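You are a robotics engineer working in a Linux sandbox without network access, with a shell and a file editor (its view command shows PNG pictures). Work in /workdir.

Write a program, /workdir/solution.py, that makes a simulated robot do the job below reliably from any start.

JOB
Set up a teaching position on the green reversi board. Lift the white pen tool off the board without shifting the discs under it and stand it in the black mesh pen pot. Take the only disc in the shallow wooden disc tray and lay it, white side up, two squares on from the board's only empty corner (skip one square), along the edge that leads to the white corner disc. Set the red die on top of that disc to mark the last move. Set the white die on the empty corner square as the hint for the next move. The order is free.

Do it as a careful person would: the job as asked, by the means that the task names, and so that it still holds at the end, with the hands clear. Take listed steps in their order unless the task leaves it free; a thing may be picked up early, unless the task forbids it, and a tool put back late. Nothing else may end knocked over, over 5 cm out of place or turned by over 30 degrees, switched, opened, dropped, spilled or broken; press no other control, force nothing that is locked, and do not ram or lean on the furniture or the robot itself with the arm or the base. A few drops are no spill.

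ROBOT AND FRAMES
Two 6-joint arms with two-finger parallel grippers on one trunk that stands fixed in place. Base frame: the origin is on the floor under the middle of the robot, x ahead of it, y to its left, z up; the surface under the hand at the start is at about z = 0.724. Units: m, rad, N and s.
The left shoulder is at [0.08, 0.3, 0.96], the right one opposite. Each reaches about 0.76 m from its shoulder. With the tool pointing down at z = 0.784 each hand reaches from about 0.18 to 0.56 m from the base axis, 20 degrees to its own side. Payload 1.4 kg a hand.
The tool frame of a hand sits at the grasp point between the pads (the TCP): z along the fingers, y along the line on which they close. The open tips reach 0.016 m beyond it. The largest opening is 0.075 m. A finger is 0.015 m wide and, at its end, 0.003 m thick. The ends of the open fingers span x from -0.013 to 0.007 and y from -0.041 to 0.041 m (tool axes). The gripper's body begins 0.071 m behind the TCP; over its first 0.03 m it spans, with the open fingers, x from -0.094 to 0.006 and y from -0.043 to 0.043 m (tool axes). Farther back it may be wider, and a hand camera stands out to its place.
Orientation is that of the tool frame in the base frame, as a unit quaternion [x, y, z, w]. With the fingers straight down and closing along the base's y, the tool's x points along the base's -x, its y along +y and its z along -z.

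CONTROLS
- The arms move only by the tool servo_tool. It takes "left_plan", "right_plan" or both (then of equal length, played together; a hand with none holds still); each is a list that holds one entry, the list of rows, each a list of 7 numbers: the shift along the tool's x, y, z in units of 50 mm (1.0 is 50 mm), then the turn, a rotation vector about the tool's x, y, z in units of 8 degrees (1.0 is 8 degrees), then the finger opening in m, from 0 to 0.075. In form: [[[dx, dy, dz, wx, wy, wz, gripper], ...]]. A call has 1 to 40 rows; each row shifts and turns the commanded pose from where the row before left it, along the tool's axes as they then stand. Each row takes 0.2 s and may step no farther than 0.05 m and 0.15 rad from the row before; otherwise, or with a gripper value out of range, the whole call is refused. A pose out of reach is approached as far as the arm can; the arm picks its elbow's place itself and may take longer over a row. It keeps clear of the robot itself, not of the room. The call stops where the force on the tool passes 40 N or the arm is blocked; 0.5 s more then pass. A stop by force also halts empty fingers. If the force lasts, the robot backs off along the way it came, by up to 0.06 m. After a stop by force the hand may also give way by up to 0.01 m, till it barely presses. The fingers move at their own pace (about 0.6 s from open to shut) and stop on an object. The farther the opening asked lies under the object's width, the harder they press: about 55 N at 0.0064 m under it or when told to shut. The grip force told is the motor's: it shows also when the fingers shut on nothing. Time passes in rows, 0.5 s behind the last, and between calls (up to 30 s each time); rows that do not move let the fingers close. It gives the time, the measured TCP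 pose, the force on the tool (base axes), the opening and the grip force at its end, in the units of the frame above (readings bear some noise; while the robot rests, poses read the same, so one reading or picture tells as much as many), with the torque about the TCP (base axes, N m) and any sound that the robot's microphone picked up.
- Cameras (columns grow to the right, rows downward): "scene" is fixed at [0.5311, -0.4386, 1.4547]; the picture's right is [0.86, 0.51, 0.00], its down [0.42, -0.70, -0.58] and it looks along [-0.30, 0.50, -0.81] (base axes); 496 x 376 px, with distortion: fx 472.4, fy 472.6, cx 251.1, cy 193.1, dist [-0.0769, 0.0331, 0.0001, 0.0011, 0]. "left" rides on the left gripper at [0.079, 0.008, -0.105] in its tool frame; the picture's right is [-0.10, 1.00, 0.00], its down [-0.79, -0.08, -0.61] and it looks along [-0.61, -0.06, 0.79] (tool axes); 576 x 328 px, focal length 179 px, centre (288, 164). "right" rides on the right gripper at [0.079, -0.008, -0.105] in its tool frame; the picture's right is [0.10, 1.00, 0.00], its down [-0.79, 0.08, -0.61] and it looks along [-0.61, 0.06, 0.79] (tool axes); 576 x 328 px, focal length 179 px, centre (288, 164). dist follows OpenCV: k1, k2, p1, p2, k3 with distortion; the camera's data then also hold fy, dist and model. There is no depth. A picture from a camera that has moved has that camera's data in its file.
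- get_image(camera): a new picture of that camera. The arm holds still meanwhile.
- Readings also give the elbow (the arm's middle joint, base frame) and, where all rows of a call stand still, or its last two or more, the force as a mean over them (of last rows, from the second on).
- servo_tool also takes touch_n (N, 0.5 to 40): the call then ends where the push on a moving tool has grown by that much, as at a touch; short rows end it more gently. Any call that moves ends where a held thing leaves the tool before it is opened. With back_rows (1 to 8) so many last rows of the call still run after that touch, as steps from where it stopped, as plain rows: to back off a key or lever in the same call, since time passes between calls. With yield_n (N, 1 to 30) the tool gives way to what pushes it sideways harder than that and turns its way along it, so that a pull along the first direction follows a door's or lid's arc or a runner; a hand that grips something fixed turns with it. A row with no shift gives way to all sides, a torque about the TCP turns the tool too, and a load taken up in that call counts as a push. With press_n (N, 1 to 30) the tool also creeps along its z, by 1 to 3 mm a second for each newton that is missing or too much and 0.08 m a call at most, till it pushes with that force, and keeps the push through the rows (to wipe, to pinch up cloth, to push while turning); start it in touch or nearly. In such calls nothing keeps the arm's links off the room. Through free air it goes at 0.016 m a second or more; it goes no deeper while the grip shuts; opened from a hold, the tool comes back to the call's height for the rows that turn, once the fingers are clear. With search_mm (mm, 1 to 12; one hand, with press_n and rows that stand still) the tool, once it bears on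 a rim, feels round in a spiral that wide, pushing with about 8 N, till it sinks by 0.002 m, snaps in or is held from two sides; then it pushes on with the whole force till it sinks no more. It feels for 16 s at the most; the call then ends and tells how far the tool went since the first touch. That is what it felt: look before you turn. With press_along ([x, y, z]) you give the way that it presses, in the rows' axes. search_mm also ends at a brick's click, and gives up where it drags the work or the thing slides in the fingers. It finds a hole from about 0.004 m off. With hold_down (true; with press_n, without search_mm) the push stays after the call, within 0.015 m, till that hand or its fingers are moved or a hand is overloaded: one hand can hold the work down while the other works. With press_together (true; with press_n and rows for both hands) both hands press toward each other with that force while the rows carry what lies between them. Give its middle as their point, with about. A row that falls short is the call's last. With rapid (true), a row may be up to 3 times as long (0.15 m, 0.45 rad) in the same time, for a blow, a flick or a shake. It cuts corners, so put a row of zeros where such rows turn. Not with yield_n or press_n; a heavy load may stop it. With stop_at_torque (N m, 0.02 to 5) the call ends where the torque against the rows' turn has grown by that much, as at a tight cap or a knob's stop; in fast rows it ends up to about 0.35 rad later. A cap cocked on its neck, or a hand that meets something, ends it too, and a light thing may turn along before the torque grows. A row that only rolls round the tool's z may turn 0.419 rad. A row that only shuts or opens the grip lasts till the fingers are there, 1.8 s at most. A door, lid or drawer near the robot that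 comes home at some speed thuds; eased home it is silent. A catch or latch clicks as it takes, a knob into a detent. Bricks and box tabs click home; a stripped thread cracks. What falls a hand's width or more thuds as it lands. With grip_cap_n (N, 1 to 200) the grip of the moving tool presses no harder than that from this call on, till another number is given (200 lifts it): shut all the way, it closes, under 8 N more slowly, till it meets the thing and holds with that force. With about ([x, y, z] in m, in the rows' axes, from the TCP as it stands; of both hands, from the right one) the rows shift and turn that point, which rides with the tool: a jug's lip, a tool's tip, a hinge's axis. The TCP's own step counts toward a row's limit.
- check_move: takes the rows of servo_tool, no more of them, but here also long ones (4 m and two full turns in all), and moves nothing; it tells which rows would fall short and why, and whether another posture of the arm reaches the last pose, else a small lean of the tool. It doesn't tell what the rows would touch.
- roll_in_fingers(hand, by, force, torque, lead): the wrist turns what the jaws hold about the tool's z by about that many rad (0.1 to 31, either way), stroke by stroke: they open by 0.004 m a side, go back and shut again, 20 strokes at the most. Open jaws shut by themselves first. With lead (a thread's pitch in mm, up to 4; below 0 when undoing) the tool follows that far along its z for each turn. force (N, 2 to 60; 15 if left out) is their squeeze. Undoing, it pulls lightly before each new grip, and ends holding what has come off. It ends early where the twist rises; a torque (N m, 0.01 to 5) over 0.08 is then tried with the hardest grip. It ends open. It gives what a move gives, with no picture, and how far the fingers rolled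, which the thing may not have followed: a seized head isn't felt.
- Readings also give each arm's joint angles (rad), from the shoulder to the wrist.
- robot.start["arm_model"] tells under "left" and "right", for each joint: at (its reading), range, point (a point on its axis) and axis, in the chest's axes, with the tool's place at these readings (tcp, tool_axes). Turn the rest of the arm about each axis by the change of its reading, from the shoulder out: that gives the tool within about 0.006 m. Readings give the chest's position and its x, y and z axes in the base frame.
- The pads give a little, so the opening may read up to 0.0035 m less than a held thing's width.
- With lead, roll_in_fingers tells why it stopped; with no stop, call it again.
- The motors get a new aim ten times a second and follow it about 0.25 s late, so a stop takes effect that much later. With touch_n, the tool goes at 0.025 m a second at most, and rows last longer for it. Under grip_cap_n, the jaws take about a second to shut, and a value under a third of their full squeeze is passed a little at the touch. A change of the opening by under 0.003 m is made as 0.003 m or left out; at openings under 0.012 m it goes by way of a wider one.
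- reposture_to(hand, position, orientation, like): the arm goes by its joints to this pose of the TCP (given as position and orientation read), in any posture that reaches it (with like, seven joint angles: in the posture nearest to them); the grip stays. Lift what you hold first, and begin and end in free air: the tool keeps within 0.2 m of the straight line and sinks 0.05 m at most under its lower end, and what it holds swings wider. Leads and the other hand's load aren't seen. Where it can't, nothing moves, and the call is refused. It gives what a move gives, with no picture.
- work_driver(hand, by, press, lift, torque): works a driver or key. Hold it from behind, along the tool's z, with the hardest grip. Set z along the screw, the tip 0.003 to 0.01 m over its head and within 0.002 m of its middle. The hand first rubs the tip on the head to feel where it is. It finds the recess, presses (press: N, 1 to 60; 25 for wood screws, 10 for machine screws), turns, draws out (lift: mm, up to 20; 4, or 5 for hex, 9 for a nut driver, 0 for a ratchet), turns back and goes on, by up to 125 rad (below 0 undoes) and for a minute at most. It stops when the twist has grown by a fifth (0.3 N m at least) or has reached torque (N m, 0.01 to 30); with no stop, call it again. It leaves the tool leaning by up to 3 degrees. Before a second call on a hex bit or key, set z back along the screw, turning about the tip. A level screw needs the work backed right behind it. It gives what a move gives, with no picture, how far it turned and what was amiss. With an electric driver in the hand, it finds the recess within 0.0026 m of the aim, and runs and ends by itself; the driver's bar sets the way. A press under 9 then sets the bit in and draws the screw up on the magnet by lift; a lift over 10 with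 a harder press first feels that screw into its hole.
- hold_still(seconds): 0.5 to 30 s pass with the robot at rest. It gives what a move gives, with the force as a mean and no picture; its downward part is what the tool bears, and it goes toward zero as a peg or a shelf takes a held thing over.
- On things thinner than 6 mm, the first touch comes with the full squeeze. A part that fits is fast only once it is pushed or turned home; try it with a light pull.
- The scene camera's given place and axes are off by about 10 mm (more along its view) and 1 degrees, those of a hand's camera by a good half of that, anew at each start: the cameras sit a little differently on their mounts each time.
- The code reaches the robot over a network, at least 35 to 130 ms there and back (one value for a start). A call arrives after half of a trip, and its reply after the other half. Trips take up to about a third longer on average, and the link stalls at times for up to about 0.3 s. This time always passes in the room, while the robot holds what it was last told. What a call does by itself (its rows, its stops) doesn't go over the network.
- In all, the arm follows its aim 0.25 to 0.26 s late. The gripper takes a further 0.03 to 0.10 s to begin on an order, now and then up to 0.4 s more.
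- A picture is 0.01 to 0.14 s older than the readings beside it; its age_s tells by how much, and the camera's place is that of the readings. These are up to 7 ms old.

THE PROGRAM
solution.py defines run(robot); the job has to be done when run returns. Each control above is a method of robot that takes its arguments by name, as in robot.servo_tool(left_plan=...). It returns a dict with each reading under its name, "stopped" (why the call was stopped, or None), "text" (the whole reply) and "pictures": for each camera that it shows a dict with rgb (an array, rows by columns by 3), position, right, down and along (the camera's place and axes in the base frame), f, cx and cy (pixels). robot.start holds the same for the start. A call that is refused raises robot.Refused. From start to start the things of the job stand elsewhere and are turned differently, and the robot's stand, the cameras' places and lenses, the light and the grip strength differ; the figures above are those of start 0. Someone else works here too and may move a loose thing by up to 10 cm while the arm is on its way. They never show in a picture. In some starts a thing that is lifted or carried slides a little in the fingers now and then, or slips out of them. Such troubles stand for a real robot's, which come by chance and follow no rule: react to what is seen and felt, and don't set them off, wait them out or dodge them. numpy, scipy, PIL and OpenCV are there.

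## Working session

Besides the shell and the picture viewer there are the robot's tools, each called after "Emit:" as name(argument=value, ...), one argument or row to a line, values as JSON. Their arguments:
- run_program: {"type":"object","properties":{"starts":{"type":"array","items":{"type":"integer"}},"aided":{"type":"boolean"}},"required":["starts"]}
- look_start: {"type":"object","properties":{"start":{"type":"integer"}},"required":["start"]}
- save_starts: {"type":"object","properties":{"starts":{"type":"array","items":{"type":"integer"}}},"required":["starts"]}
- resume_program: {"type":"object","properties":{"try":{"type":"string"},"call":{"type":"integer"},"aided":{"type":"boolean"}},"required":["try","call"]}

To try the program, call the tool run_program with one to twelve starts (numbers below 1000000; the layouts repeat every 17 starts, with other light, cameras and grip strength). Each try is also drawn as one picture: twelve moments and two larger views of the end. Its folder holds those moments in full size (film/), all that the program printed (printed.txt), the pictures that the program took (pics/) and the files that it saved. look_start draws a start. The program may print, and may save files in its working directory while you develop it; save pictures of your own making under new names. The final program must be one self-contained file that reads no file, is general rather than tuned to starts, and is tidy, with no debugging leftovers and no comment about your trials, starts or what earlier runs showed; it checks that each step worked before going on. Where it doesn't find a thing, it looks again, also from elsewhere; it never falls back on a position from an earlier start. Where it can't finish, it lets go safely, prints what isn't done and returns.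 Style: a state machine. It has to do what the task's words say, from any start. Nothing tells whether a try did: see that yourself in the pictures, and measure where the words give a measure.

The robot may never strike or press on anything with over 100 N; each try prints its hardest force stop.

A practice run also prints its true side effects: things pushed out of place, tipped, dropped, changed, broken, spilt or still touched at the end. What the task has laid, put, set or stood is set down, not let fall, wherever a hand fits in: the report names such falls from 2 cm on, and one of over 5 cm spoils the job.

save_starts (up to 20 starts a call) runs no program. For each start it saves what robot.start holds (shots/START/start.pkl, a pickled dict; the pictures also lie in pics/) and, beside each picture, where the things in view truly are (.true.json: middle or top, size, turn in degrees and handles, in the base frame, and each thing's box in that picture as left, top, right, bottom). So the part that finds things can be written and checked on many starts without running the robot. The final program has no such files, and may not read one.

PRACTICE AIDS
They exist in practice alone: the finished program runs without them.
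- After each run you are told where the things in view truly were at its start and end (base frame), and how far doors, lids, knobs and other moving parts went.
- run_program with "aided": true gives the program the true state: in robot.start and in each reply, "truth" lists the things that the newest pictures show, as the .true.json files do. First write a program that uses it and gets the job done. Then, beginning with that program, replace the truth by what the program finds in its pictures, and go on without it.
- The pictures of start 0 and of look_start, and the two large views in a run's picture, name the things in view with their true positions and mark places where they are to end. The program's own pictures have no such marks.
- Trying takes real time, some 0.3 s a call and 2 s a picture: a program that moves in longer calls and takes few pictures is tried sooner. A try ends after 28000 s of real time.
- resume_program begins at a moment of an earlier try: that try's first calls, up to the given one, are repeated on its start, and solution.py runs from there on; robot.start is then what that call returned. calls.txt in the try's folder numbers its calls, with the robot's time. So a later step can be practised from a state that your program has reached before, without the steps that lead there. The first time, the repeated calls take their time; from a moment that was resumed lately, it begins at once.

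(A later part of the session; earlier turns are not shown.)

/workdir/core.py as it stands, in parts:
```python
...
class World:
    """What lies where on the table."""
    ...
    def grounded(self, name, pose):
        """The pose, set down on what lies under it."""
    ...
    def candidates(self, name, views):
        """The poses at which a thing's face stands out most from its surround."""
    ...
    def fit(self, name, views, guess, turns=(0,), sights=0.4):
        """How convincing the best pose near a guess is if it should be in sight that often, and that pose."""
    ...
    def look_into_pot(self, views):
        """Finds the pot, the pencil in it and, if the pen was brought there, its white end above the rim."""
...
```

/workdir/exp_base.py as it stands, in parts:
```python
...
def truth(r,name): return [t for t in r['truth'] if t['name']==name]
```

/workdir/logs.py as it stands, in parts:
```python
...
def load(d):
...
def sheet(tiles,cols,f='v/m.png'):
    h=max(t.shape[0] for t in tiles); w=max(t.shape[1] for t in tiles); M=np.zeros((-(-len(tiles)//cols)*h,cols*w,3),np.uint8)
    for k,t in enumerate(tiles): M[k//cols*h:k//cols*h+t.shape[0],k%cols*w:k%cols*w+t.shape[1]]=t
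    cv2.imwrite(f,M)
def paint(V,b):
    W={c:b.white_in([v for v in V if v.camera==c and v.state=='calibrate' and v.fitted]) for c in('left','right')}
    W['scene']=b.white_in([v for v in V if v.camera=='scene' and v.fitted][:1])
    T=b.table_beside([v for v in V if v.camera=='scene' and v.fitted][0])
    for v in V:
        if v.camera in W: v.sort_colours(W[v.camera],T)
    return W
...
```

Emit:
run_program(
  starts=[1026,1027,1028,1029,1030,1031,1032,1033,1034,1039],
  aided=true,
)

```text
start 1026: the program ran to its end; ended at 470 s after 253 calls; force stops 0; side effects: none; picture: runs/026_start1026/film.png
truly, at the start (base frame, m): pen tool middle [0.369, -0.211, 0.76], turned -90.0 degrees; pen pot top [0.43, 0.29, 0.728], turned -90.0 degrees; reversi disc middle [0.34, 0.15, 0.733], turned -90.0 degrees; board square a six top [0.407, -0.043, 0.748], turned -90.0 degrees; dice middle [0.443, 0.162, 0.732], turned -69.0 degrees; dice middle [0.486, 0.134, 0.732], turned 9.0 degrees; board square a eight top [0.323, -0.043, 0.748], turned -90.0 degrees; reversi disc middle [0.365, -0.083, 0.751], turned 179.0 degrees; reversi disc middle [0.322, -0.129, 0.751], turned 78.0 degrees; reversi disc middle [0.363, -0.127, 0.751], turned -70.0 degrees; reversi disc middle [0.407, -0.126, 0.751], turned 142.0 degrees; reversi disc middle [0.321, -0.168, 0.751], turned -171.0 degrees; reversi disc middle [0.364, -0.17, 0.751], turned 41.0 degrees; reversi disc middle [0.452, -0.085, 0.751], turned -80.0 degrees; reversi disc middle [0.45, -0.127, 0.751], turned -6.0 degrees; reversi disc middle [0.411, -0.168, 0.751], turned -144.0 degrees
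truly, at the end (base frame, m): pen tool middle [0.428, 0.287, 0.785], turned 29.0 degrees; pen pot top [0.43, 0.29, 0.728], turned -90.0 degrees; reversi disc middle [0.406, -0.044, 0.751], turned -153.0 degrees; board square a six top [0.407, -0.043, 0.748], turned -90.0 degrees; dice middle [0.406, -0.044, 0.762], turned -131.0 degrees; dice middle [0.321, -0.045, 0.756], turned -108.0 degrees; board square a eight top [0.323, -0.043, 0.748], turned -90.0 degrees; reversi disc middle [0.325, -0.339, 0.751], turned 88.0 degrees; reversi disc middle [0.366, -0.34, 0.751], turned -77.0 degrees; reversi disc middle [0.324, -0.294, 0.751], turned 51.0 degrees; reversi disc middle [0.365, -0.297, 0.751], turned 14.0 degrees; pencil middle [0.444, 0.277, 0.802], turned -83.0 degrees; reversi disc middle [0.41, -0.337, 0.751], turned -114.0 degrees; reversi disc middle [0.322, -0.253, 0.751], turned -23.0 degrees; pen pot middle [0.43, 0.29, 0.773], turned -90.0 degrees; reversi disc middle [0.407, -0.295, 0.751], turned -97.0 degrees
stash red die [541.4  87.4 712.5] gaps 69 16
stash white die [564.8 113.1 712.5] gaps 44 13
Trouble: something is in the left hand's way.
The position is set up.

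discs 35 largest shift 1.0 mm

start 1027: the program ran to its end; ended at 518 s after 254 calls; force stops 0; side effects: spare tipped; picture: runs/026_start1027/film.png
truly, at the start (base frame, m): pen tool middle [0.419, -0.261, 0.76], turned -90.0 degrees; pen pot top [0.48, 0.24, 0.728], turned -90.0 degrees; reversi disc middle [0.39, 0.1, 0.733], turned -90.0 degrees; board square a six top [0.457, -0.093, 0.748], turned -90.0 degrees; dice middle [0.384, -0.006, 0.732], turned -67.0 degrees; dice middle [0.477, -0.018, 0.732], turned -12.0 degrees; board square a eight top [0.373, -0.093, 0.748], turned -90.0 degrees; reversi disc middle [0.372, -0.179, 0.751], turned 78.0 degrees; reversi disc middle [0.413, -0.177, 0.751], turned -70.0 degrees; disc tray middle [0.39, 0.1, 0.733], turned -90.0 degrees; reversi disc middle [0.415, -0.133, 0.751], turned 179.0 degrees; reversi disc middle [0.371, -0.218, 0.751], turned -171.0 degrees; reversi disc middle [0.414, -0.22, 0.751], turned 41.0 degrees; reversi disc middle [0.457, -0.176, 0.751], turned 142.0 degrees; reversi disc middle [0.374, -0.26, 0.751], turned -60.0 degrees; reversi disc middle [0.415, -0.259, 0.751], turned 115.0 degrees
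truly, at the end (base frame, m): pen tool middle [0.478, 0.248, 0.788], turned 13.0 degrees; pen pot top [0.48, 0.24, 0.728], turned -90.0 degrees; reversi disc middle [0.326, -0.026, 0.728], turned -105.0 degrees; board square a six top [0.457, -0.093, 0.748], turned -90.0 degrees; dice middle [0.383, -0.006, 0.732], turned -68.0 degrees; dice middle [0.371, -0.092, 0.756], turned 9.0 degrees; board square a eight top [0.373, -0.093, 0.748], turned -90.0 degrees; reversi disc middle [0.375, -0.389, 0.751], turned 88.0 degrees; reversi disc middle [0.373, -0.344, 0.751], turned 51.0 degrees; reversi disc middle [0.371, -0.303, 0.751], turned -23.0 degrees; reversi disc middle [0.416, -0.39, 0.751], turned -77.0 degrees; reversi disc middle [0.415, -0.347, 0.751], turned 14.0 degrees; reversi disc middle [0.374, -0.26, 0.751], turned -60.0 degrees; reversi disc middle [0.417, -0.301, 0.751], turned -134.0 degrees; reversi disc middle [0.46, -0.387, 0.751], turned -114.0 degrees; reversi disc middle [0.457, -0.345, 0.751], turned -97.0 degrees
Trouble: the disc isn't in the right hand.
Trouble: something is in the right hand's way.
stash white die [582.2  33.3 726.6] gaps 66 16
Trouble: stopped in row 8 (right hand): the held thing left the tool; the commanded pose is now the measured one.
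Trouble: stopped in row 10 (right hand): the held thing left the tool; the commanded pose is now the measured one.
Not done: disc, red die.

discs 31 largest shift 0.0 mm

start 1028: the program ran to its end; ended at 470 s after 264 calls; force stops 0; side effects: none; picture: runs/026_start1028/film.png
truly, at the start (base frame, m): pen tool middle [0.419, -0.211, 0.76], turned -90.0 degrees; pen pot top [0.48, 0.29, 0.728], turned -90.0 degrees; reversi disc middle [0.39, 0.15, 0.733], turned -90.0 degrees; board square a six top [0.457, -0.043, 0.748], turned -90.0 degrees; dice middle [0.559, 0.058, 0.732], turned 116.0 degrees; dice middle [0.511, 0.206, 0.732], turned -166.0 degrees; board square a eight top [0.373, -0.043, 0.748], turned -90.0 degrees; reversi disc middle [0.372, -0.129, 0.751], turned 78.0 degrees; reversi disc middle [0.415, -0.083, 0.751], turned 179.0 degrees; reversi disc middle [0.413, -0.126, 0.751], turned -70.0 degrees; reversi disc middle [0.371, -0.168, 0.751], turned -171.0 degrees; reversi disc middle [0.414, -0.17, 0.751], turned 41.0 degrees; reversi disc middle [0.457, -0.126, 0.751], turned 142.0 degrees; reversi disc middle [0.374, -0.21, 0.751], turned -60.0 degrees; reversi disc middle [0.415, -0.209, 0.751], turned 115.0 degrees; reversi disc middle [0.461, -0.168, 0.751], turned -144.0 degrees
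truly, at the end (base frame, m): pen tool middle [0.479, 0.285, 0.785], turned 43.0 degrees; pen pot top [0.48, 0.29, 0.728], turned -90.0 degrees; reversi disc middle [0.454, -0.041, 0.751], turned -91.0 degrees; board square a six top [0.457, -0.043, 0.748], turned -90.0 degrees; dice middle [0.453, -0.042, 0.762], turned 138.0 degrees; dice middle [0.373, -0.04, 0.756], turned 72.0 degrees; board square a eight top [0.373, -0.043, 0.748], turned -90.0 degrees; reversi disc middle [0.375, -0.339, 0.751], turned 88.0 degrees; reversi disc middle [0.374, -0.294, 0.751], turned 51.0 degrees; reversi disc middle [0.416, -0.339, 0.751], turned -77.0 degrees; reversi disc middle [0.371, -0.253, 0.751], turned -23.0 degrees; reversi disc middle [0.415, -0.297, 0.751], turned 14.0 degrees; reversi disc middle [0.46, -0.337, 0.751], turned -114.0 degrees; reversi disc middle [0.417, -0.251, 0.751], turned -134.0 degrees; pencil middle [0.495, 0.276, 0.802], turned -95.0 degrees; reversi disc middle [0.374, -0.21, 0.751], turned -60.0 degrees
truly, parts that move: tablet power key slides from 0 (shut) to 1 (open) mm: -0 at the start, -0 to -0 on the way, -0 at the end; tablet volume plus key slides from 0 (shut) to 1 (open) mm: -0 at the start, -0 to -0 on the way, -0 at the end; tablet volume minus key slides from 0 (shut) to 1 (open) mm: -0 at the start, -0 to -0 on the way, -0 at the end
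Trouble: the disc isn't where it was.
stash red die [575.   33.4 736.9] gaps 30 45
stash white die [572.8 172.2 736.9] gaps 15 55
Trouble: the board isn't where it was.
The position is set up.

discs 32 largest shift 0.0 mm

start 1029: the program ran to its end; ended at 553 s after 277 calls; force stops 0; side effects: none; picture: runs/026_start1029/film.png
truly, at the start (base frame, m): pen tool middle [0.369, -0.211, 0.76], turned -90.0 degrees; pen pot top [0.43, 0.29, 0.728], turned -90.0 degrees; reversi disc middle [0.34, 0.15, 0.733], turned -90.0 degrees; board square a six top [0.407, -0.043, 0.748], turned -90.0 degrees; dice middle [0.49, 0.048, 0.732], turned -94.0 degrees; dice middle [0.424, 0.053, 0.732], turned -132.0 degrees; board square a eight top [0.323, -0.043, 0.748], turned -90.0 degrees; pencil middle [0.447, 0.29, 0.801], turned -90.0 degrees; pen pot middle [0.43, 0.29, 0.773], turned -90.0 degrees; reversi disc middle [0.322, -0.129, 0.751], turned 78.0 degrees; disc tray middle [0.34, 0.15, 0.733], turned -90.0 degrees; reversi disc middle [0.321, -0.168, 0.751], turned -171.0 degrees; reversi disc middle [0.365, -0.083, 0.751], turned 179.0 degrees; reversi disc middle [0.363, -0.126, 0.751], turned -70.0 degrees; reversi disc middle [0.364, -0.17, 0.751], turned 41.0 degrees; reversi disc middle [0.324, -0.21, 0.751], turned -60.0 degrees
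truly, at the end (base frame, m): pen tool middle [0.45, 0.277, 0.791], turned -165.0 degrees; pen pot top [0.43, 0.29, 0.728], turned -90.0 degrees; reversi disc middle [0.407, -0.043, 0.751], turned -154.0 degrees; board square a six top [0.408, -0.043, 0.748], turned -90.0 degrees; dice middle [0.407, -0.044, 0.762], turned -46.0 degrees; dice middle [0.323, -0.043, 0.756], turned 156.0 degrees; board square a eight top [0.324, -0.043, 0.748], turned -90.0 degrees; reversi disc middle [0.326, -0.338, 0.751], turned 88.0 degrees; reversi disc middle [0.367, -0.339, 0.751], turned -77.0 degrees; reversi disc middle [0.324, -0.294, 0.751], turned 51.0 degrees; reversi disc middle [0.366, -0.297, 0.751], turned 14.0 degrees; pencil middle [0.447, 0.29, 0.801], turned -90.0 degrees; reversi disc middle [0.322, -0.253, 0.751], turned -23.0 degrees; reversi disc middle [0.41, -0.337, 0.751], turned -114.0 degrees; pen pot middle [0.43, 0.29, 0.773], turned -90.0 degrees; reversi disc middle [0.407, -0.295, 0.751], turned -97.0 degrees
stash red die [559.  122.  717.9] gaps 26 11
Trouble: the board isn't where it was.
stash white die [550.1  71.1 717.9] gaps 66 12
Trouble: something is in the left hand's way.
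Trouble: something is in the left hand's way.
Trouble: something is in the left hand's way.
The position is set up.

discs 34 largest shift 1.0 mm

start 1030: the program ran to its end; ended at 425 s after 223 calls; force stops 0; side effects: none; picture: runs/026_start1030/film.png
truly, at the start (base frame, m): pen tool middle [0.419, -0.211, 0.76], turned -90.0 degrees; pen pot top [0.48, 0.29, 0.728], turned -90.0 degrees; reversi disc middle [0.39, 0.15, 0.733], turned -90.0 degrees; board square a six top [0.457, -0.043, 0.748], turned -90.0 degrees; dice middle [0.523, 0.18, 0.732], turned -104.0 degrees; dice middle [0.511, 0.22, 0.732], turned -159.0 degrees; board square a eight top [0.373, -0.043, 0.748], turned -90.0 degrees; disc tray middle [0.39, 0.15, 0.733], turned -90.0 degrees; reversi disc middle [0.372, -0.129, 0.751], turned 78.0 degrees; reversi disc middle [0.415, -0.083, 0.751], turned 179.0 degrees; pencil middle [0.497, 0.29, 0.801], turned -90.0 degrees; reversi disc middle [0.413, -0.127, 0.751], turned -70.0 degrees; reversi disc middle [0.371, -0.168, 0.751], turned -171.0 degrees; pen pot middle [0.48, 0.29, 0.773], turned -90.0 degrees; reversi disc middle [0.414, -0.17, 0.751], turned 41.0 degrees; reversi disc middle [0.457, -0.126, 0.751], turned 142.0 degrees
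truly, at the end (base frame, m): pen tool middle [0.481, 0.286, 0.786], turned 49.0 degrees; pen pot top [0.48, 0.29, 0.728], turned -90.0 degrees; reversi disc middle [0.458, -0.043, 0.751], turned -18.0 degrees; board square a six top [0.457, -0.043, 0.748], turned -90.0 degrees; dice middle [0.457, -0.043, 0.762], turned -131.0 degrees; dice middle [0.371, -0.048, 0.756], turned -166.0 degrees; board square a eight top [0.373, -0.043, 0.748], turned -90.0 degrees; reversi disc middle [0.375, -0.339, 0.751], turned 88.0 degrees; reversi disc middle [0.373, -0.294, 0.751], turned 51.0 degrees; reversi disc middle [0.416, -0.34, 0.751], turned -77.0 degrees; reversi disc middle [0.371, -0.253, 0.751], turned -23.0 degrees; reversi disc middle [0.415, -0.297, 0.751], turned 14.0 degrees; reversi disc middle [0.374, -0.21, 0.751], turned -60.0 degrees; reversi disc middle [0.417, -0.251, 0.751], turned -134.0 degrees; reversi disc middle [0.46, -0.337, 0.751], turned -114.0 degrees; pencil middle [0.494, 0.276, 0.802], turned -96.0 degrees
stash red die [612.9 103.7 727.6] gaps 39 9
Trouble: the board isn't where it was.
The position is set up.

discs 31 largest shift 0.0 mm

start 1031: the program ran to its end; ended at 485 s after 259 calls; force stops 0; side effects: none; picture: runs/026_start1031/film.png
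truly, at the start (base frame, m): pen tool middle [0.369, -0.211, 0.76], turned -90.0 degrees; pen pot top [0.43, 0.29, 0.728], turned -90.0 degrees; reversi disc middle [0.34, 0.15, 0.733], turned -90.0 degrees; board square a six top [0.407, -0.043, 0.748], turned -90.0 degrees; dice middle [0.46, 0.186, 0.732], turned 8.0 degrees; dice middle [0.492, 0.029, 0.732], turned -72.0 degrees; board square a eight top [0.323, -0.043, 0.748], turned -90.0 degrees; pencil middle [0.447, 0.29, 0.801], turned -90.0 degrees; pen pot middle [0.43, 0.29, 0.773], turned -90.0 degrees; disc tray middle [0.34, 0.15, 0.733], turned -90.0 degrees; reversi disc middle [0.322, -0.129, 0.751], turned 78.0 degrees; reversi disc middle [0.363, -0.127, 0.751], turned -70.0 degrees; reversi disc middle [0.365, -0.083, 0.751], turned 179.0 degrees; reversi disc middle [0.321, -0.168, 0.751], turned -171.0 degrees; hand gel cap middle [0.558, 0.17, 0.805], turned -70.0 degrees; reversi disc middle [0.364, -0.17, 0.751], turned 41.0 degrees
truly, at the end (base frame, m): pen tool middle [0.45, 0.279, 0.791], turned -159.0 degrees; pen pot top [0.43, 0.29, 0.728], turned -90.0 degrees; reversi disc middle [0.408, -0.044, 0.751], turned -155.0 degrees; board square a six top [0.407, -0.043, 0.748], turned -90.0 degrees; dice middle [0.406, -0.045, 0.762], turned -44.0 degrees; dice middle [0.323, -0.043, 0.756], turned -64.0 degrees; board square a eight top [0.323, -0.043, 0.748], turned -90.0 degrees; reversi disc middle [0.325, -0.339, 0.751], turned 88.0 degrees; reversi disc middle [0.323, -0.294, 0.751], turned 51.0 degrees; reversi disc middle [0.366, -0.34, 0.751], turned -77.0 degrees; reversi disc middle [0.365, -0.297, 0.751], turned 14.0 degrees; reversi disc middle [0.321, -0.253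, 0.751], turned -23.0 degrees; pencil middle [0.446, 0.295, 0.801], turned -81.0 degrees; reversi disc middle [0.41, -0.337, 0.751], turned -114.0 degrees; reversi disc middle [0.407, -0.295, 0.751], turned -97.0 degrees; reversi disc middle [0.367, -0.251, 0.751], turned -134.0 degrees
stash red die [541.2 133.3 709.6] gaps 22 16
Trouble: the board isn't where it was.
Trouble: the red die isn't where it was.
stash white die [539.3  90.8 709.6] gaps 63 32
The position is set up.

discs 33 largest shift 0.0 mm

start 1032: the program ran to its end; ended at 481 s after 237 calls; force stops 0; side effects: none; picture: runs/026_start1032/film.png
truly, at the start (base frame, m): pen tool middle [0.469, -0.211, 0.76], turned -90.0 degrees; pen pot top [0.53, 0.29, 0.728], turned -90.0 degrees; reversi disc middle [0.44, 0.15, 0.733], turned -90.0 degrees; board square a six top [0.507, -0.043, 0.748], turned -90.0 degrees; dice middle [0.578, 0.157, 0.732], turned -69.0 degrees; dice middle [0.527, 0.032, 0.732], turned -105.0 degrees; board square a eight top [0.423, -0.043, 0.748], turned -90.0 degrees; reversi disc middle [0.422, -0.129, 0.751], turned 78.0 degrees; disc tray middle [0.44, 0.15, 0.733], turned -90.0 degrees; reversi disc middle [0.421, -0.168, 0.751], turned -171.0 degrees; reversi disc middle [0.465, -0.083, 0.751], turned 179.0 degrees; reversi disc middle [0.463, -0.127, 0.751], turned -70.0 degrees; reversi disc middle [0.424, -0.21, 0.751], turned -60.0 degrees; reversi disc middle [0.464, -0.17, 0.751], turned 41.0 degrees; reversi disc middle [0.421, -0.253, 0.751], turned -23.0 degrees; reversi disc middle [0.465, -0.209, 0.751], turned 115.0 degrees
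truly, at the end (base frame, m): pen tool middle [0.529, 0.291, 0.788], turned 37.0 degrees; pen pot top [0.53, 0.29, 0.728], turned -90.0 degrees; reversi disc middle [0.506, -0.044, 0.751], turned -41.0 degrees; board square a six top [0.507, -0.043, 0.748], turned -90.0 degrees; dice middle [0.508, -0.045, 0.762], turned -128.0 degrees; dice middle [0.423, -0.045, 0.756], turned -105.0 degrees; board square a eight top [0.423, -0.043, 0.748], turned -90.0 degrees; reversi disc middle [0.425, -0.339, 0.751], turned 88.0 degrees; reversi disc middle [0.423, -0.294, 0.751], turned 51.0 degrees; reversi disc middle [0.421, -0.253, 0.751], turned -23.0 degrees; reversi disc middle [0.466, -0.34, 0.751], turned -77.0 degrees; reversi disc middle [0.465, -0.297, 0.751], turned 14.0 degrees; reversi disc middle [0.424, -0.21, 0.751], turned -60.0 degrees; reversi disc middle [0.467, -0.251, 0.751], turned -134.0 degrees; reversi disc middle [0.51, -0.337, 0.751], turned -114.0 degrees; pencil middle [0.546, 0.283, 0.801], turned -88.0 degrees
truly, parts that move: tablet power key slides from 0 (shut) to 1 (open) mm: -0 at the start, -0 to -0 on the way, -0 at the end; tablet volume plus key slides from 0 (shut) to 1 (open) mm: -0 at the start, -0 to -0 on the way, -0 at the end
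stash red die [640.3  85.1 724.6] gaps 68 23
stash white die [634.7  53.3 724.6] gaps 54 25
The position is set up.

discs 30 largest shift 0.0 mm

start 1033: the program ran to its end; ended at 633 s after 316 calls; force stops 0; side effects: none; picture: runs/026_start1033/film.png
truly, at the start (base frame, m): pen tool middle [0.469, -0.261, 0.76], turned -90.0 degrees; pen pot top [0.53, 0.24, 0.728], turned -90.0 degrees; reversi disc middle [0.44, 0.1, 0.733], turned -90.0 degrees; board square a six top [0.507, -0.093, 0.748], turned -90.0 degrees; dice middle [0.572, 0.087, 0.732], turned 50.0 degrees; dice middle [0.522, 0.156, 0.732], turned -110.0 degrees; board square a eight top [0.423, -0.093, 0.748], turned -90.0 degrees; reversi disc middle [0.422, -0.179, 0.751], turned 78.0 degrees; reversi disc middle [0.421, -0.218, 0.751], turned -171.0 degrees; reversi disc middle [0.463, -0.177, 0.751], turned -70.0 degrees; reversi disc middle [0.465, -0.133, 0.751], turned 179.0 degrees; reversi disc middle [0.464, -0.22, 0.751], turned 41.0 degrees; reversi disc middle [0.424, -0.26, 0.751], turned -60.0 degrees; reversi disc middle [0.507, -0.176, 0.751], turned 142.0 degrees; reversi disc middle [0.465, -0.259, 0.751], turned 115.0 degrees; reversi disc middle [0.511, -0.218, 0.751], turned -144.0 degrees
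truly, at the end (base frame, m): pen tool middle [0.529, 0.24, 0.787], turned 24.0 degrees; pen pot top [0.53, 0.24, 0.728], turned -90.0 degrees; reversi disc middle [0.508, -0.095, 0.751], turned -27.0 degrees; board square a six top [0.507, -0.093, 0.748], turned -90.0 degrees; dice middle [0.508, -0.097, 0.762], turned 45.0 degrees; dice middle [0.423, -0.092, 0.756], turned 90.0 degrees; board square a eight top [0.423, -0.093, 0.748], turned -90.0 degrees; reversi disc middle [0.423, -0.344, 0.751], turned 51.0 degrees; reversi disc middle [0.425, -0.389, 0.751], turned 88.0 degrees; reversi disc middle [0.421, -0.303, 0.751], turned -23.0 degrees; reversi disc middle [0.424, -0.26, 0.751], turned -60.0 degrees; reversi disc middle [0.465, -0.347, 0.751], turned 14.0 degrees; reversi disc middle [0.466, -0.39, 0.751], turned -77.0 degrees; reversi disc middle [0.467, -0.301, 0.751], turned -134.0 degrees; reversi disc middle [0.421, -0.218, 0.751], turned -171.0 degrees; reversi disc middle [0.462, -0.259, 0.751], turned 114.0 degrees
truly, parts that move: tablet volume minus key slides from 0 (shut) to 1 (open) mm: -0 at the start, -0 to -0 on the way, -0 at the end
stash red die [623.5  67.9 731. ] gaps 25 61
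Trouble: the board isn't where it was.
Trouble: the red die's place is out of reach.
Trouble: the red die's place is out of reach.
Trouble: the red die's place is out of reach.
stash white die [615.6 136.7 731. ] gaps 34 43
Trouble: the board isn't where it was.
The position is set up.

discs 26 largest shift 3.0 mm

start 1034: the program ran to its end; ended at 513 s after 266 calls; force stops 0; side effects: none; picture: runs/026_start1034/film.png
truly, at the start (base frame, m): pen tool middle [0.419, -0.211, 0.76], turned -90.0 degrees; pen pot top [0.48, 0.29, 0.728], turned -90.0 degrees; reversi disc middle [0.39, 0.15, 0.733], turned -90.0 degrees; board square a six top [0.457, -0.043, 0.748], turned -90.0 degrees; dice middle [0.5, 0.21, 0.732], turned 30.0 degrees; dice middle [0.552, 0.176, 0.732], turned -7.0 degrees; board square a eight top [0.373, -0.043, 0.748], turned -90.0 degrees; reversi disc middle [0.372, -0.129, 0.751], turned 78.0 degrees; reversi disc middle [0.415, -0.083, 0.751], turned 179.0 degrees; reversi disc middle [0.371, -0.168, 0.751], turned -171.0 degrees; reversi disc middle [0.413, -0.127, 0.751], turned -70.0 degrees; pencil middle [0.497, 0.29, 0.801], turned -90.0 degrees; disc tray middle [0.39, 0.15, 0.733], turned -90.0 degrees; reversi disc middle [0.414, -0.17, 0.751], turned 41.0 degrees; pen pot middle [0.48, 0.29, 0.773], turned -90.0 degrees; reversi disc middle [0.374, -0.21, 0.751], turned -60.0 degrees
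truly, at the end (base frame, m): pen tool middle [0.479, 0.292, 0.788], turned 31.0 degrees; pen pot top [0.48, 0.29, 0.728], turned -90.0 degrees; reversi disc middle [0.456, -0.041, 0.751], turned -19.0 degrees; board square a six top [0.457, -0.043, 0.748], turned -90.0 degrees; dice middle [0.456, -0.042, 0.762], turned -40.0 degrees; dice middle [0.378, -0.043, 0.756], turned -137.0 degrees; board square a eight top [0.373, -0.043, 0.748], turned -90.0 degrees; reversi disc middle [0.375, -0.339, 0.751], turned 88.0 degrees; reversi disc middle [0.373, -0.294, 0.751], turned 51.0 degrees; reversi disc middle [0.416, -0.34, 0.751], turned -77.0 degrees; reversi disc middle [0.371, -0.253, 0.751], turned -23.0 degrees; reversi disc middle [0.415, -0.297, 0.751], turned 14.0 degrees; reversi disc middle [0.417, -0.251, 0.751], turned -134.0 degrees; reversi disc middle [0.46, -0.337, 0.751], turned -114.0 degrees; reversi disc middle [0.374, -0.21, 0.751], turned -60.0 degrees; reversi disc middle [0.457, -0.295, 0.751], turned -97.0 degrees
stash red die [580.8  95.9 735.5] gaps 53 40
Trouble: the board isn't where it was.
stash white die [660.5 227.9 735.5] gaps 43 29
Trouble: the board isn't where it was.
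The position is set up.

discs 31 largest shift 0.0 mm

start 1039: the program ran to its end; ended at 596 s after 317 calls; force stops 0; side effects: none; picture: runs/026_start1039/film.png
truly, at the start (base frame, m): pen tool middle [0.369, -0.211, 0.76], turned -90.0 degrees; pen pot top [0.43, 0.29, 0.728], turned -90.0 degrees; reversi disc middle [0.34, 0.15, 0.733], turned -90.0 degrees; board square a six top [0.407, -0.043, 0.748], turned -90.0 degrees; dice middle [0.47, 0.198, 0.732], turned 134.0 degrees; dice middle [0.428, 0.15, 0.732], turned 129.0 degrees; board square a eight top [0.323, -0.043, 0.748], turned -90.0 degrees; reversi disc middle [0.322, -0.129, 0.751], turned 78.0 degrees; reversi disc middle [0.365, -0.083, 0.751], turned 179.0 degrees; reversi disc middle [0.363, -0.127, 0.751], turned -70.0 degrees; reversi disc middle [0.321, -0.168, 0.751], turned -171.0 degrees; reversi disc middle [0.364, -0.17, 0.751], turned 41.0 degrees; reversi disc middle [0.407, -0.126, 0.751], turned 142.0 degrees; disc tray middle [0.34, 0.15, 0.733], turned -90.0 degrees; reversi disc middle [0.324, -0.21, 0.751], turned -60.0 degrees; reversi disc middle [0.452, -0.085, 0.751], turned -80.0 degrees
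truly, at the end (base frame, m): pen tool middle [0.45, 0.303, 0.791], turned 173.0 degrees; pen pot top [0.43, 0.29, 0.728], turned -90.0 degrees; reversi disc middle [0.406, -0.043, 0.751], turned -154.0 degrees; board square a six top [0.407, -0.043, 0.748], turned -90.0 degrees; dice middle [0.406, -0.046, 0.762], turned 137.0 degrees; dice middle [0.524, 0.182, 0.732], turned 76.0 degrees; board square a eight top [0.323, -0.043, 0.748], turned -90.0 degrees; reversi disc middle [0.325, -0.339, 0.751], turned 88.0 degrees; reversi disc middle [0.323, -0.294, 0.751], turned 51.0 degrees; reversi disc middle [0.366, -0.34, 0.751], turned -77.0 degrees; reversi disc middle [0.365, -0.297, 0.751], turned 14.0 degrees; reversi disc middle [0.321, -0.253, 0.751], turned -23.0 degrees; reversi disc middle [0.41, -0.337, 0.751], turned -114.0 degrees; pencil middle [0.447, 0.29, 0.801], turned -90.0 degrees; reversi disc middle [0.367, -0.251, 0.751], turned -134.0 degrees; reversi disc middle [0.407, -0.295, 0.751], turned -97.0 degrees
truly, parts that move: tablet volume plus key slides from 0 (shut) to 1 (open) mm: -0 at the start, -0 to -0 on the way, -0 at the end; tablet volume minus key slides from 0 (shut) to 1 (open) mm: -0 at the start, -0 to -0 on the way, -0 at the end; tablet power key slides from 0 (shut) to 1 (open) mm: -0 at the start, -0 to -0 on the way, -0 at the end
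stash red die [546.6 122.7 731.6] gaps 29 29
Trouble: the board isn't where it was.
stash white die [543.  175.1 731.6] gaps 13 49
Trouble: the board isn't where it was.
Trouble: the white die isn't where it was.
Trouble: the white die isn't where it was.
Trouble: the white die isn't where it was.
Trouble: the white die isn't where it was.
Trouble: the white die isn't where it was.
Trouble: the white die isn't where it was.
Not done: white die.

discs 30 largest shift 0.0 mm
```

```bash
cd /workdir; awk '/== approach disc/{p=1} /^stash white/{p=0} p' runs/026_start1027/trace.txt | cut -c1-200 | grep -v "look scene\|look left fit True$" | head -70; echo ......; awk '/== approach disc/{n++} n>=3' runs/026_start1027/trace.txt | cut -c1-200 | grep -v "look scene\|look left fit True$" | head -90
```

```text
== approach disc cpu 8 call 37
   [38] t97 right 11 rows to [379.  111.1 782.2] err [-0.8 -1.  -1.7] F [-0.7 -0.8  0. ] open 75.0
   [40] look right fit False true in tool [14.  -1.  44.9] tilt 0
   [40] fit disc q 0.99 moved [3.7 7.2 0. ]
   [41] t100 right 2 rows to [384.9 116.1 767.8] err [-1.3 -1.  -0.2] F [-3.4 -4.5  1.1] open 51.4
   [42] look right fit False true in tool [14.5 -0.7 28.5] tilt 0
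   [42] fit disc q 0.99 moved [ 0.2 -0.5  0. ]
== pick disc cpu 9 call 42
   [43] t102 right 2 rows to [387.3 117.7 754.7] err [ 0.   1.7 -0.4] F [-4.8 -5.2  0.5] open 51.4
   [44] t103 right 1 rows to [388.6 118.2 751. ] err [2.1 1.3 2.8] F [-2.2 -1.8  2. ] open 51.4
   [45] t105 right 1 rows to [388.5 118.4 750.3] err [1.3 2.3 6.2] F [2.7 3.4 5.7] open 51.2
Trouble: the disc isn't in the right hand.
== recover disc cpu 9 call 46
   [48] t111 right 5 rows to [390.5 121.4 794.4] err [-0.4 -0.5 -5.4] F [-0.2  0.1 -2.5] open 31.8
== survey disc cpu 9 call 48
   [49] t116 right 20 rows to [ 261.7 -386.1  988.6] err [-1.4 -0.9  1.9] F [-2.4  2.  -1.6] open 31.8
   [51] t119 left 7 rows to [389.4 318.  966.5] err [-1.  -1.  -0.1] F [-4.8  0.4 -1.5] open 75.0
   [53] t122 left 9 rows to [447.6 158.1 969.1] err [ 1.2 -0.8  2.5] F [-6.6  2.9 -2.8] open 75.0
   [55] t126 left 10 rows to [290.8 105.7 966.6] err [ 0.5 -0.3  0.3] F [ 3.1 -3.2  2. ] open 75.0
   [56] look left fit False
   [57] t129 left 11 rows to [265.9 384.9 982. ] err [ 2.5  1.  -4.5] F [-2.5 -1.3 -1.3] open 75.0
   [58] t134 right 17 rows to [302.   35.4 967.9] err [0.9 2.6 0.9] F [-4.1 -4.5 -2.4] open 31.8
   [59] look right fit True
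   [59] recognise 5 tray e[211.1 397.5   0. ] pot e[-4.4  1.5  0. ] bottle [604.  136.7 726.6] red die e[ 0.1 -0.   0. ] pen e[-2.5 -1.1  0.3] disc e[ 1.6 -1.6 -5. ] white die e[0.6 0.  0. ] end 0.00 
== approach disc cpu 12 call 59
   [60] t140 right 10 rows to [358.1  95.9 784.1] err [1.1 0.1 0. ] F [0.1 0.9 1.8] open 31.8
   [62] look right fit False true in tool [12.   0.5 47.2] tilt 0
   [62] fit disc q 0.99 moved [1.4 6.7 0. ]
   [63] t143 right 2 rows to [361.1  98.9 767.4] err [-0.5 -1.  -0.6] F [-3.6 -4.   2.1] open 49.8
   [64] look right fit False true in tool [10.   1.4 30.1] tilt 0
   [64] fit disc q 0.99 moved [1. 0. 0.]
== pick disc cpu 13 call 64
   [66] t146 right 2 rows to [362.1 101.3 763.3] err [0.3 0.6 8.2] F [-4.5 -5.7  4.4] open 49.8
   [68] t148 right 2 rows to [363.7 102.5 762.9] err [ 0.2  2.8 14.6] F [-2.3 -3.1  6.3] open 49.8
Trouble: something is in the right hand's way.
== recover disc cpu 13 call 68
   [69] t150 right 5 rows to [363.  104.9 811.1] err [ 0.9  1.3 -1. ] F [-0.3 -0.6 -1.8] open 49.8
== survey disc cpu 13 call 69
   [70] t155 right 19 rows to [ 262.7 -381.9  985.5] err [-0.4  3.  -1.2] F [-3.8  0.7 -2.6] open 49.8
   [72] t158 left 7 rows to [388.2 318.6 969.8] err [-2.1 -0.4  2.8] F [-3.1  0.9 -0.5] open 75.0
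   [74] t161 left 9 rows to [445.8 158.5 964.4] err [-0.5 -0.4 -2.1] F [-6.1  2.7 -2.5] open 75.0
   [76] t164 left 10 rows to [291.6 104.6 968.8] err [ 1.4 -1.3  2.6] F [ 3.4 -2.   1.2] open 75.0
   [77] look left fit False
   [78] t168 left 11 rows to [264.4 386.4 983.7] err [ 1.   2.5 -2.8] F [-3.4 -1.6 -2.3] open 75.0
   [79] t172 right 17 rows to [299.2  32.7 969.7] err [-1.9 -0.1  2.7] F [-2.7 -5.9 -1.6] open 49.8
   [80] look right fit True
   [80] recognise 5 tray e[209.1 403.4   0. ] pot e[-3.1  1.1  0. ] bottle [604.1 136.8 726.6] red die e[0.1 0.  0. ] pen e[-2.5 -1.1  0.3] disc e[ 0.8 -0.7 -5. ] white die e[ 0.6 -0.1  0. ] end 0.00 
== approach disc cpu 35 call 217
   [218] t435 left 11 rows to [263.  387.8 983.8] err [-0.3  3.9 -2.7] F [-0.8 -0.7 -1. ] open 41.6
   [219] t440 right 21 rows to [359.1  96.2 782.8] err [-0.3  1.2 -1.2] F [-2.8 -5.5  1.1] open 41.8
   [221] look right fit True true in tool [15.7  2.3 44.2] tilt 0
   [221] fit disc q 0.93 moved [6.8 3.3 0. ]
   [222] t443 right 2 rows to [360.8  97.8 768.2] err [-2.4 -3.   0.2] F [-2.8 -5.3  1. ] open 49.8
   [223] look right fit True true in tool [11.   1.9 30.3] tilt 0
   [223] fit disc q 0.92 moved [ 1.8 -0.4  0. ]
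== pick disc cpu 37 call 223
   [224] t445 right 2 rows to [368.4 103.4 759.3] err [3.7 2.5 4. ] F [ 0.  -1.1  1.9] open 49.8
   [225] t446 right 2 rows to [365.8 100.7 750.4] err [-0.6  1.   2.1] F [-1.5 -2.3  2.1] open 49.8
   [226] t447 right 1 rows to [366.3 100.3 749.8] err [0.5 0.5 5.7] F [-3.7 -6.1  4.1] open 50.0
   [230] t454 right 5 rows to [363.2  95.3 775.1] err [-2.6 -4.2 -8.3] F [-0.7  0.5 -2.5] open 31.2
== place disc cpu 37 call 230
   [231] text ['stopped in row 10 (right hand): the held thing left the tool; the commanded pose is now the measured one']
Trouble: stopped in row 10 (right hand): the held thing left the tool; the commanded pose is now the measured one.
== recover disc cpu 37 call 231
   [233] t461 right 5 rows to [404.7  17.4 839.3] err [-0.8 -0.6 -6.4] F [-0.3  0.7 -0.7] open 32.0
== survey disc cpu 37 call 233
   [234] t465 right 17 rows to [ 262.1 -385.2  988. ] err [-0.7  0.7  1.3] F [-1.8  0.6 -1.9] open 32.0
   [236] t468 left 7 rows to [389.7 317.8 965.3] err [-0.7 -1.2 -1.6] F [-3.6  0.5 -1.8] open 41.6
   [238] t471 left 9 rows to [447.  157.7 967.3] err [ 0.7 -1.1  0.8] F [-6.   3.4 -1.7] open 41.6
   [240] t474 left 10 rows to [292.3 106.2 969.7] err [2.2 0.1 3.3] F [ 2.8 -1.9  1.3] open 41.6
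......
== approach disc cpu 35 call 217
   [218] t435 left 11 rows to [263.  387.8 983.8] err [-0.3  3.9 -2.7] F [-0.8 -0.7 -1. ] open 41.6
   [219] t440 right 21 rows to [359.1  96.2 782.8] err [-0.3  1.2 -1.2] F [-2.8 -5.5  1.1] open 41.8
   [221] look right fit True true in tool [15.7  2.3 44.2] tilt 0
   [221] fit disc q 0.93 moved [6.8 3.3 0. ]
   [222] t443 right 2 rows to [360.8  97.8 768.2] err [-2.4 -3.   0.2] F [-2.8 -5.3  1. ] open 49.8
   [223] look right fit True true in tool [11.   1.9 30.3] tilt 0
   [223] fit disc q 0.92 moved [ 1.8 -0.4  0. ]
== pick disc cpu 37 call 223
   [224] t445 right 2 rows to [368.4 103.4 759.3] err [3.7 2.5 4. ] F [ 0.  -1.1  1.9] open 49.8
   [225] t446 right 2 rows to [365.8 100.7 750.4] err [-0.6  1.   2.1] F [-1.5 -2.3  2.1] open 49.8
   [226] t447 right 1 rows to [366.3 100.3 749.8] err [0.5 0.5 5.7] F [-3.7 -6.1  4.1] open 50.0
   [230] t454 right 5 rows to [363.2  95.3 775.1] err [-2.6 -4.2 -8.3] F [-0.7  0.5 -2.5] open 31.2
== place disc cpu 37 call 230
   [231] text ['stopped in row 10 (right hand): the held thing left the tool; the commanded pose is now the measured one']
Trouble: stopped in row 10 (right hand): the held thing left the tool; the commanded pose is now the measured one.
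== recover disc cpu 37 call 231
   [233] t461 right 5 rows to [404.7  17.4 839.3] err [-0.8 -0.6 -6.4] F [-0.3  0.7 -0.7] open 32.0
== survey disc cpu 37 call 233
   [234] t465 right 17 rows to [ 262.1 -385.2  988. ] err [-0.7  0.7  1.3] F [-1.8  0.6 -1.9] open 32.0
   [236] t468 left 7 rows to [389.7 317.8 965.3] err [-0.7 -1.2 -1.6] F [-3.6  0.5 -1.8] open 41.6
   [238] t471 left 9 rows to [447.  157.7 967.3] err [ 0.7 -1.1  0.8] F [-6.   3.4 -1.7] open 41.6
   [240] t474 left 10 rows to [292.3 106.2 969.7] err [2.2 0.1 3.3] F [ 2.8 -1.9  1.3] open 41.6
   [241] look left fit False
   [241] recognise 4 tray e[213.1 362.8   0. ] pot e[-5.5  1.2  0. ] bottle [604.1 137.2 726.6] red die e[ 0.5 -0.9  0. ] pen ? disc ? white die e[ 0.3 -1.6  0. ] end 0.67 off []
   [242] t480 left 11 rows to [262.5 385.  983.1] err [-1.   1.1 -3.3] F [-2.9 -0.9 -1.3] open 41.6
   [243] t484 right 17 rows to [301.9  31.4 968.7] err [ 0.8 -1.4  1.7] F [-2.9 -5.2 -2.1] open 32.0
   [244] look right fit True
   [244] recognise 5 tray e[211.9 433.    0. ] pot e[-5.2  1.2  0. ] bottle [604.1 137.1 726.6] red die e[ 0.5 -0.   0. ] pen ? disc ? white die e[ 0.4 -0.9  0. ] end 0.69 off []
   [245] t489 right 9 rows to [ 363.4 -166.3  965.4] err [-0.7  3.2 -1.1] F [1.8 0.3 0.4] open 32.0
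   [246] look right fit True
   [246] recognise 6 tray e[-1.6  1.2  0. ] pot e[-3.7  0.4  0. ] bottle [604.1 137.1 726.6] red die e[0.6 0.5 0. ] pen ? disc ? white die e[ 0.3 -0.5  0. ] end 0.69 off []
   [247] t494 right 7 rows to [ 449.9 -299.3  965.4] err [-1.2  0.  -1.7] F [-5.8 -0.1 -2. ] open 32.0
   [248] look right fit True
   [248] recognise 7 tray e[-1.3  1.1  0. ] pot e[-2.8 -0.2  0. ] bottle [604.  136.8 726.6] red die e[0.6 0.8 0. ] pen ? disc ? white die e[ 0.3 -0.4  0. ] end 0.70 off []
   [249] t500 right 11 rows to [ 263.5 -386.9  991.5] err [ 0.7 -1.3  5. ] F [ 3.1 -0.3  1.2] open 32.0
   [250] t503 left 12 rows to [436.7 460.  967.4] err [-1.8 -0.2  0.7] F [-3.4 -1.8 -2.1] open 41.6
   [251] look left fit False
   [251] recognise 8 tray e[-1.3  1.1  0. ] pot e[-2.6  0.1  0. ] bottle [604.2 137.1 726.6] red die e[0.6 0.8 0. ] pen ? disc ? white die e[ 0.3 -0.4  0. ] end 0.68 off []
   [252] t511 left 19 rows to [278.5 -36.7 964.4] err [-0.3 -0.4 -1.9] F [-2.5  4.5 -1.9] open 41.6
   [253] recognise 9 tray e[-1.1  0.6  0. ] pot e[-2.6  0.1  0. ] bottle [604.  137.2 726.6] red die e[0.6 0.8 0. ] pen ? disc ? white die e[ 0.4 -0.4  0. ] end 0.68 off []
== finish disc cpu 51 call 253
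   [254] t518 left 16 rows to [265.4 382.1 988.3] err [ 2.2 -1.7  1.8] F [-1.4 -1.7  0.3] open 41.6
Not done: disc, red die.
```

```bash
cd /workdir; awk '/== approach disc/{exit} 1' runs/026_start1027/trace.txt | cut -c1-220 | grep "look\|recog\|=="; cat > an65.py <<'EOF'
from logs import *
V,b,A=load('runs/026_start1027'); W=paint(V,b); print(W)
S=[v for v in V if 26<v.call<=37 and v.state=='survey']
t=[]
for v in S:
    I=v.rgb[...,::-1].astype(np.uint8); a=np.uint8(255*v.colours['amber']); t+= [I,np.dstack([a,a,np.maximum(a,100*v.hidden)]).astype(np.uint8)]
sheet(t,2); cv2.imwrite('v/m.png',cv2.resize(cv2.imread('v/m.png'),None,fx=0.75,fy=0.75,interpolation=cv2.INTER_AREA))
w=World(b); w.look_into_pot(S)
for g in w.candidates('tray',S):
    q,p=w.fit('tray',S,w.grounded('tray',g),(0,),1.4); print(q,p[:3,3]*1e3)
print(w.fit('tray',S,S[-1].truth['tray'],(0,),1.4))
EOF
python3 an65.py
```

```text
== find_board None cpu 0 call 0
   [3] look scene fit False
== calibrate None cpu 1 call 3
   [5] look right fit True
   [7] look right fit True
   [9] look right fit True
   [11] look right fit True
   [13] look right fit True
   [15] look right fit True
   [18] look left fit True
   [20] look left fit True
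   [22] look left fit True
   [24] look left fit True
   [26] look left fit False
== survey None cpu 3 call 26
   [28] look scene fit True
   [30] look left fit True
   [32] look left fit True
   [34] look left fit False
   [37] look right fit True
   [37] recognise 5 tray e[210.3 402.7   0. ] pot e[-2.8  0.9  0. ] bottle [604.2 136.7 726.6] red die e[ 0.2 -0.   0. ] pen e[-2.4 -1.1  0.3] disc e[ 1.8 -1.1 -5. ] white die e[ 0.5 -0.1  0. ] end 0.00 off [204.1, 105.4
{'left': array([242.1, 242. , 240.5], dtype=float32), 'right': array([234.8, 229.2, 222. ], dtype=float32), 'scene': array([252. , 247.8, 245.5], dtype=float32)}
0.5293399 [595.5 513.7 726.6]
0.4369861 [384.  115.8 726.6]
0.252737 [669.3 240.7 726.6]
(np.float32(0.43588117), array([[-0. ,  1. ,  0. ,  0.4],
       [-1. , -0. ,  0. ,  0.1],
       [ 0. ,  0. ,  1. ,  0.7],
       [ 0. ,  0. ,  0. ,  1. ]]))
```

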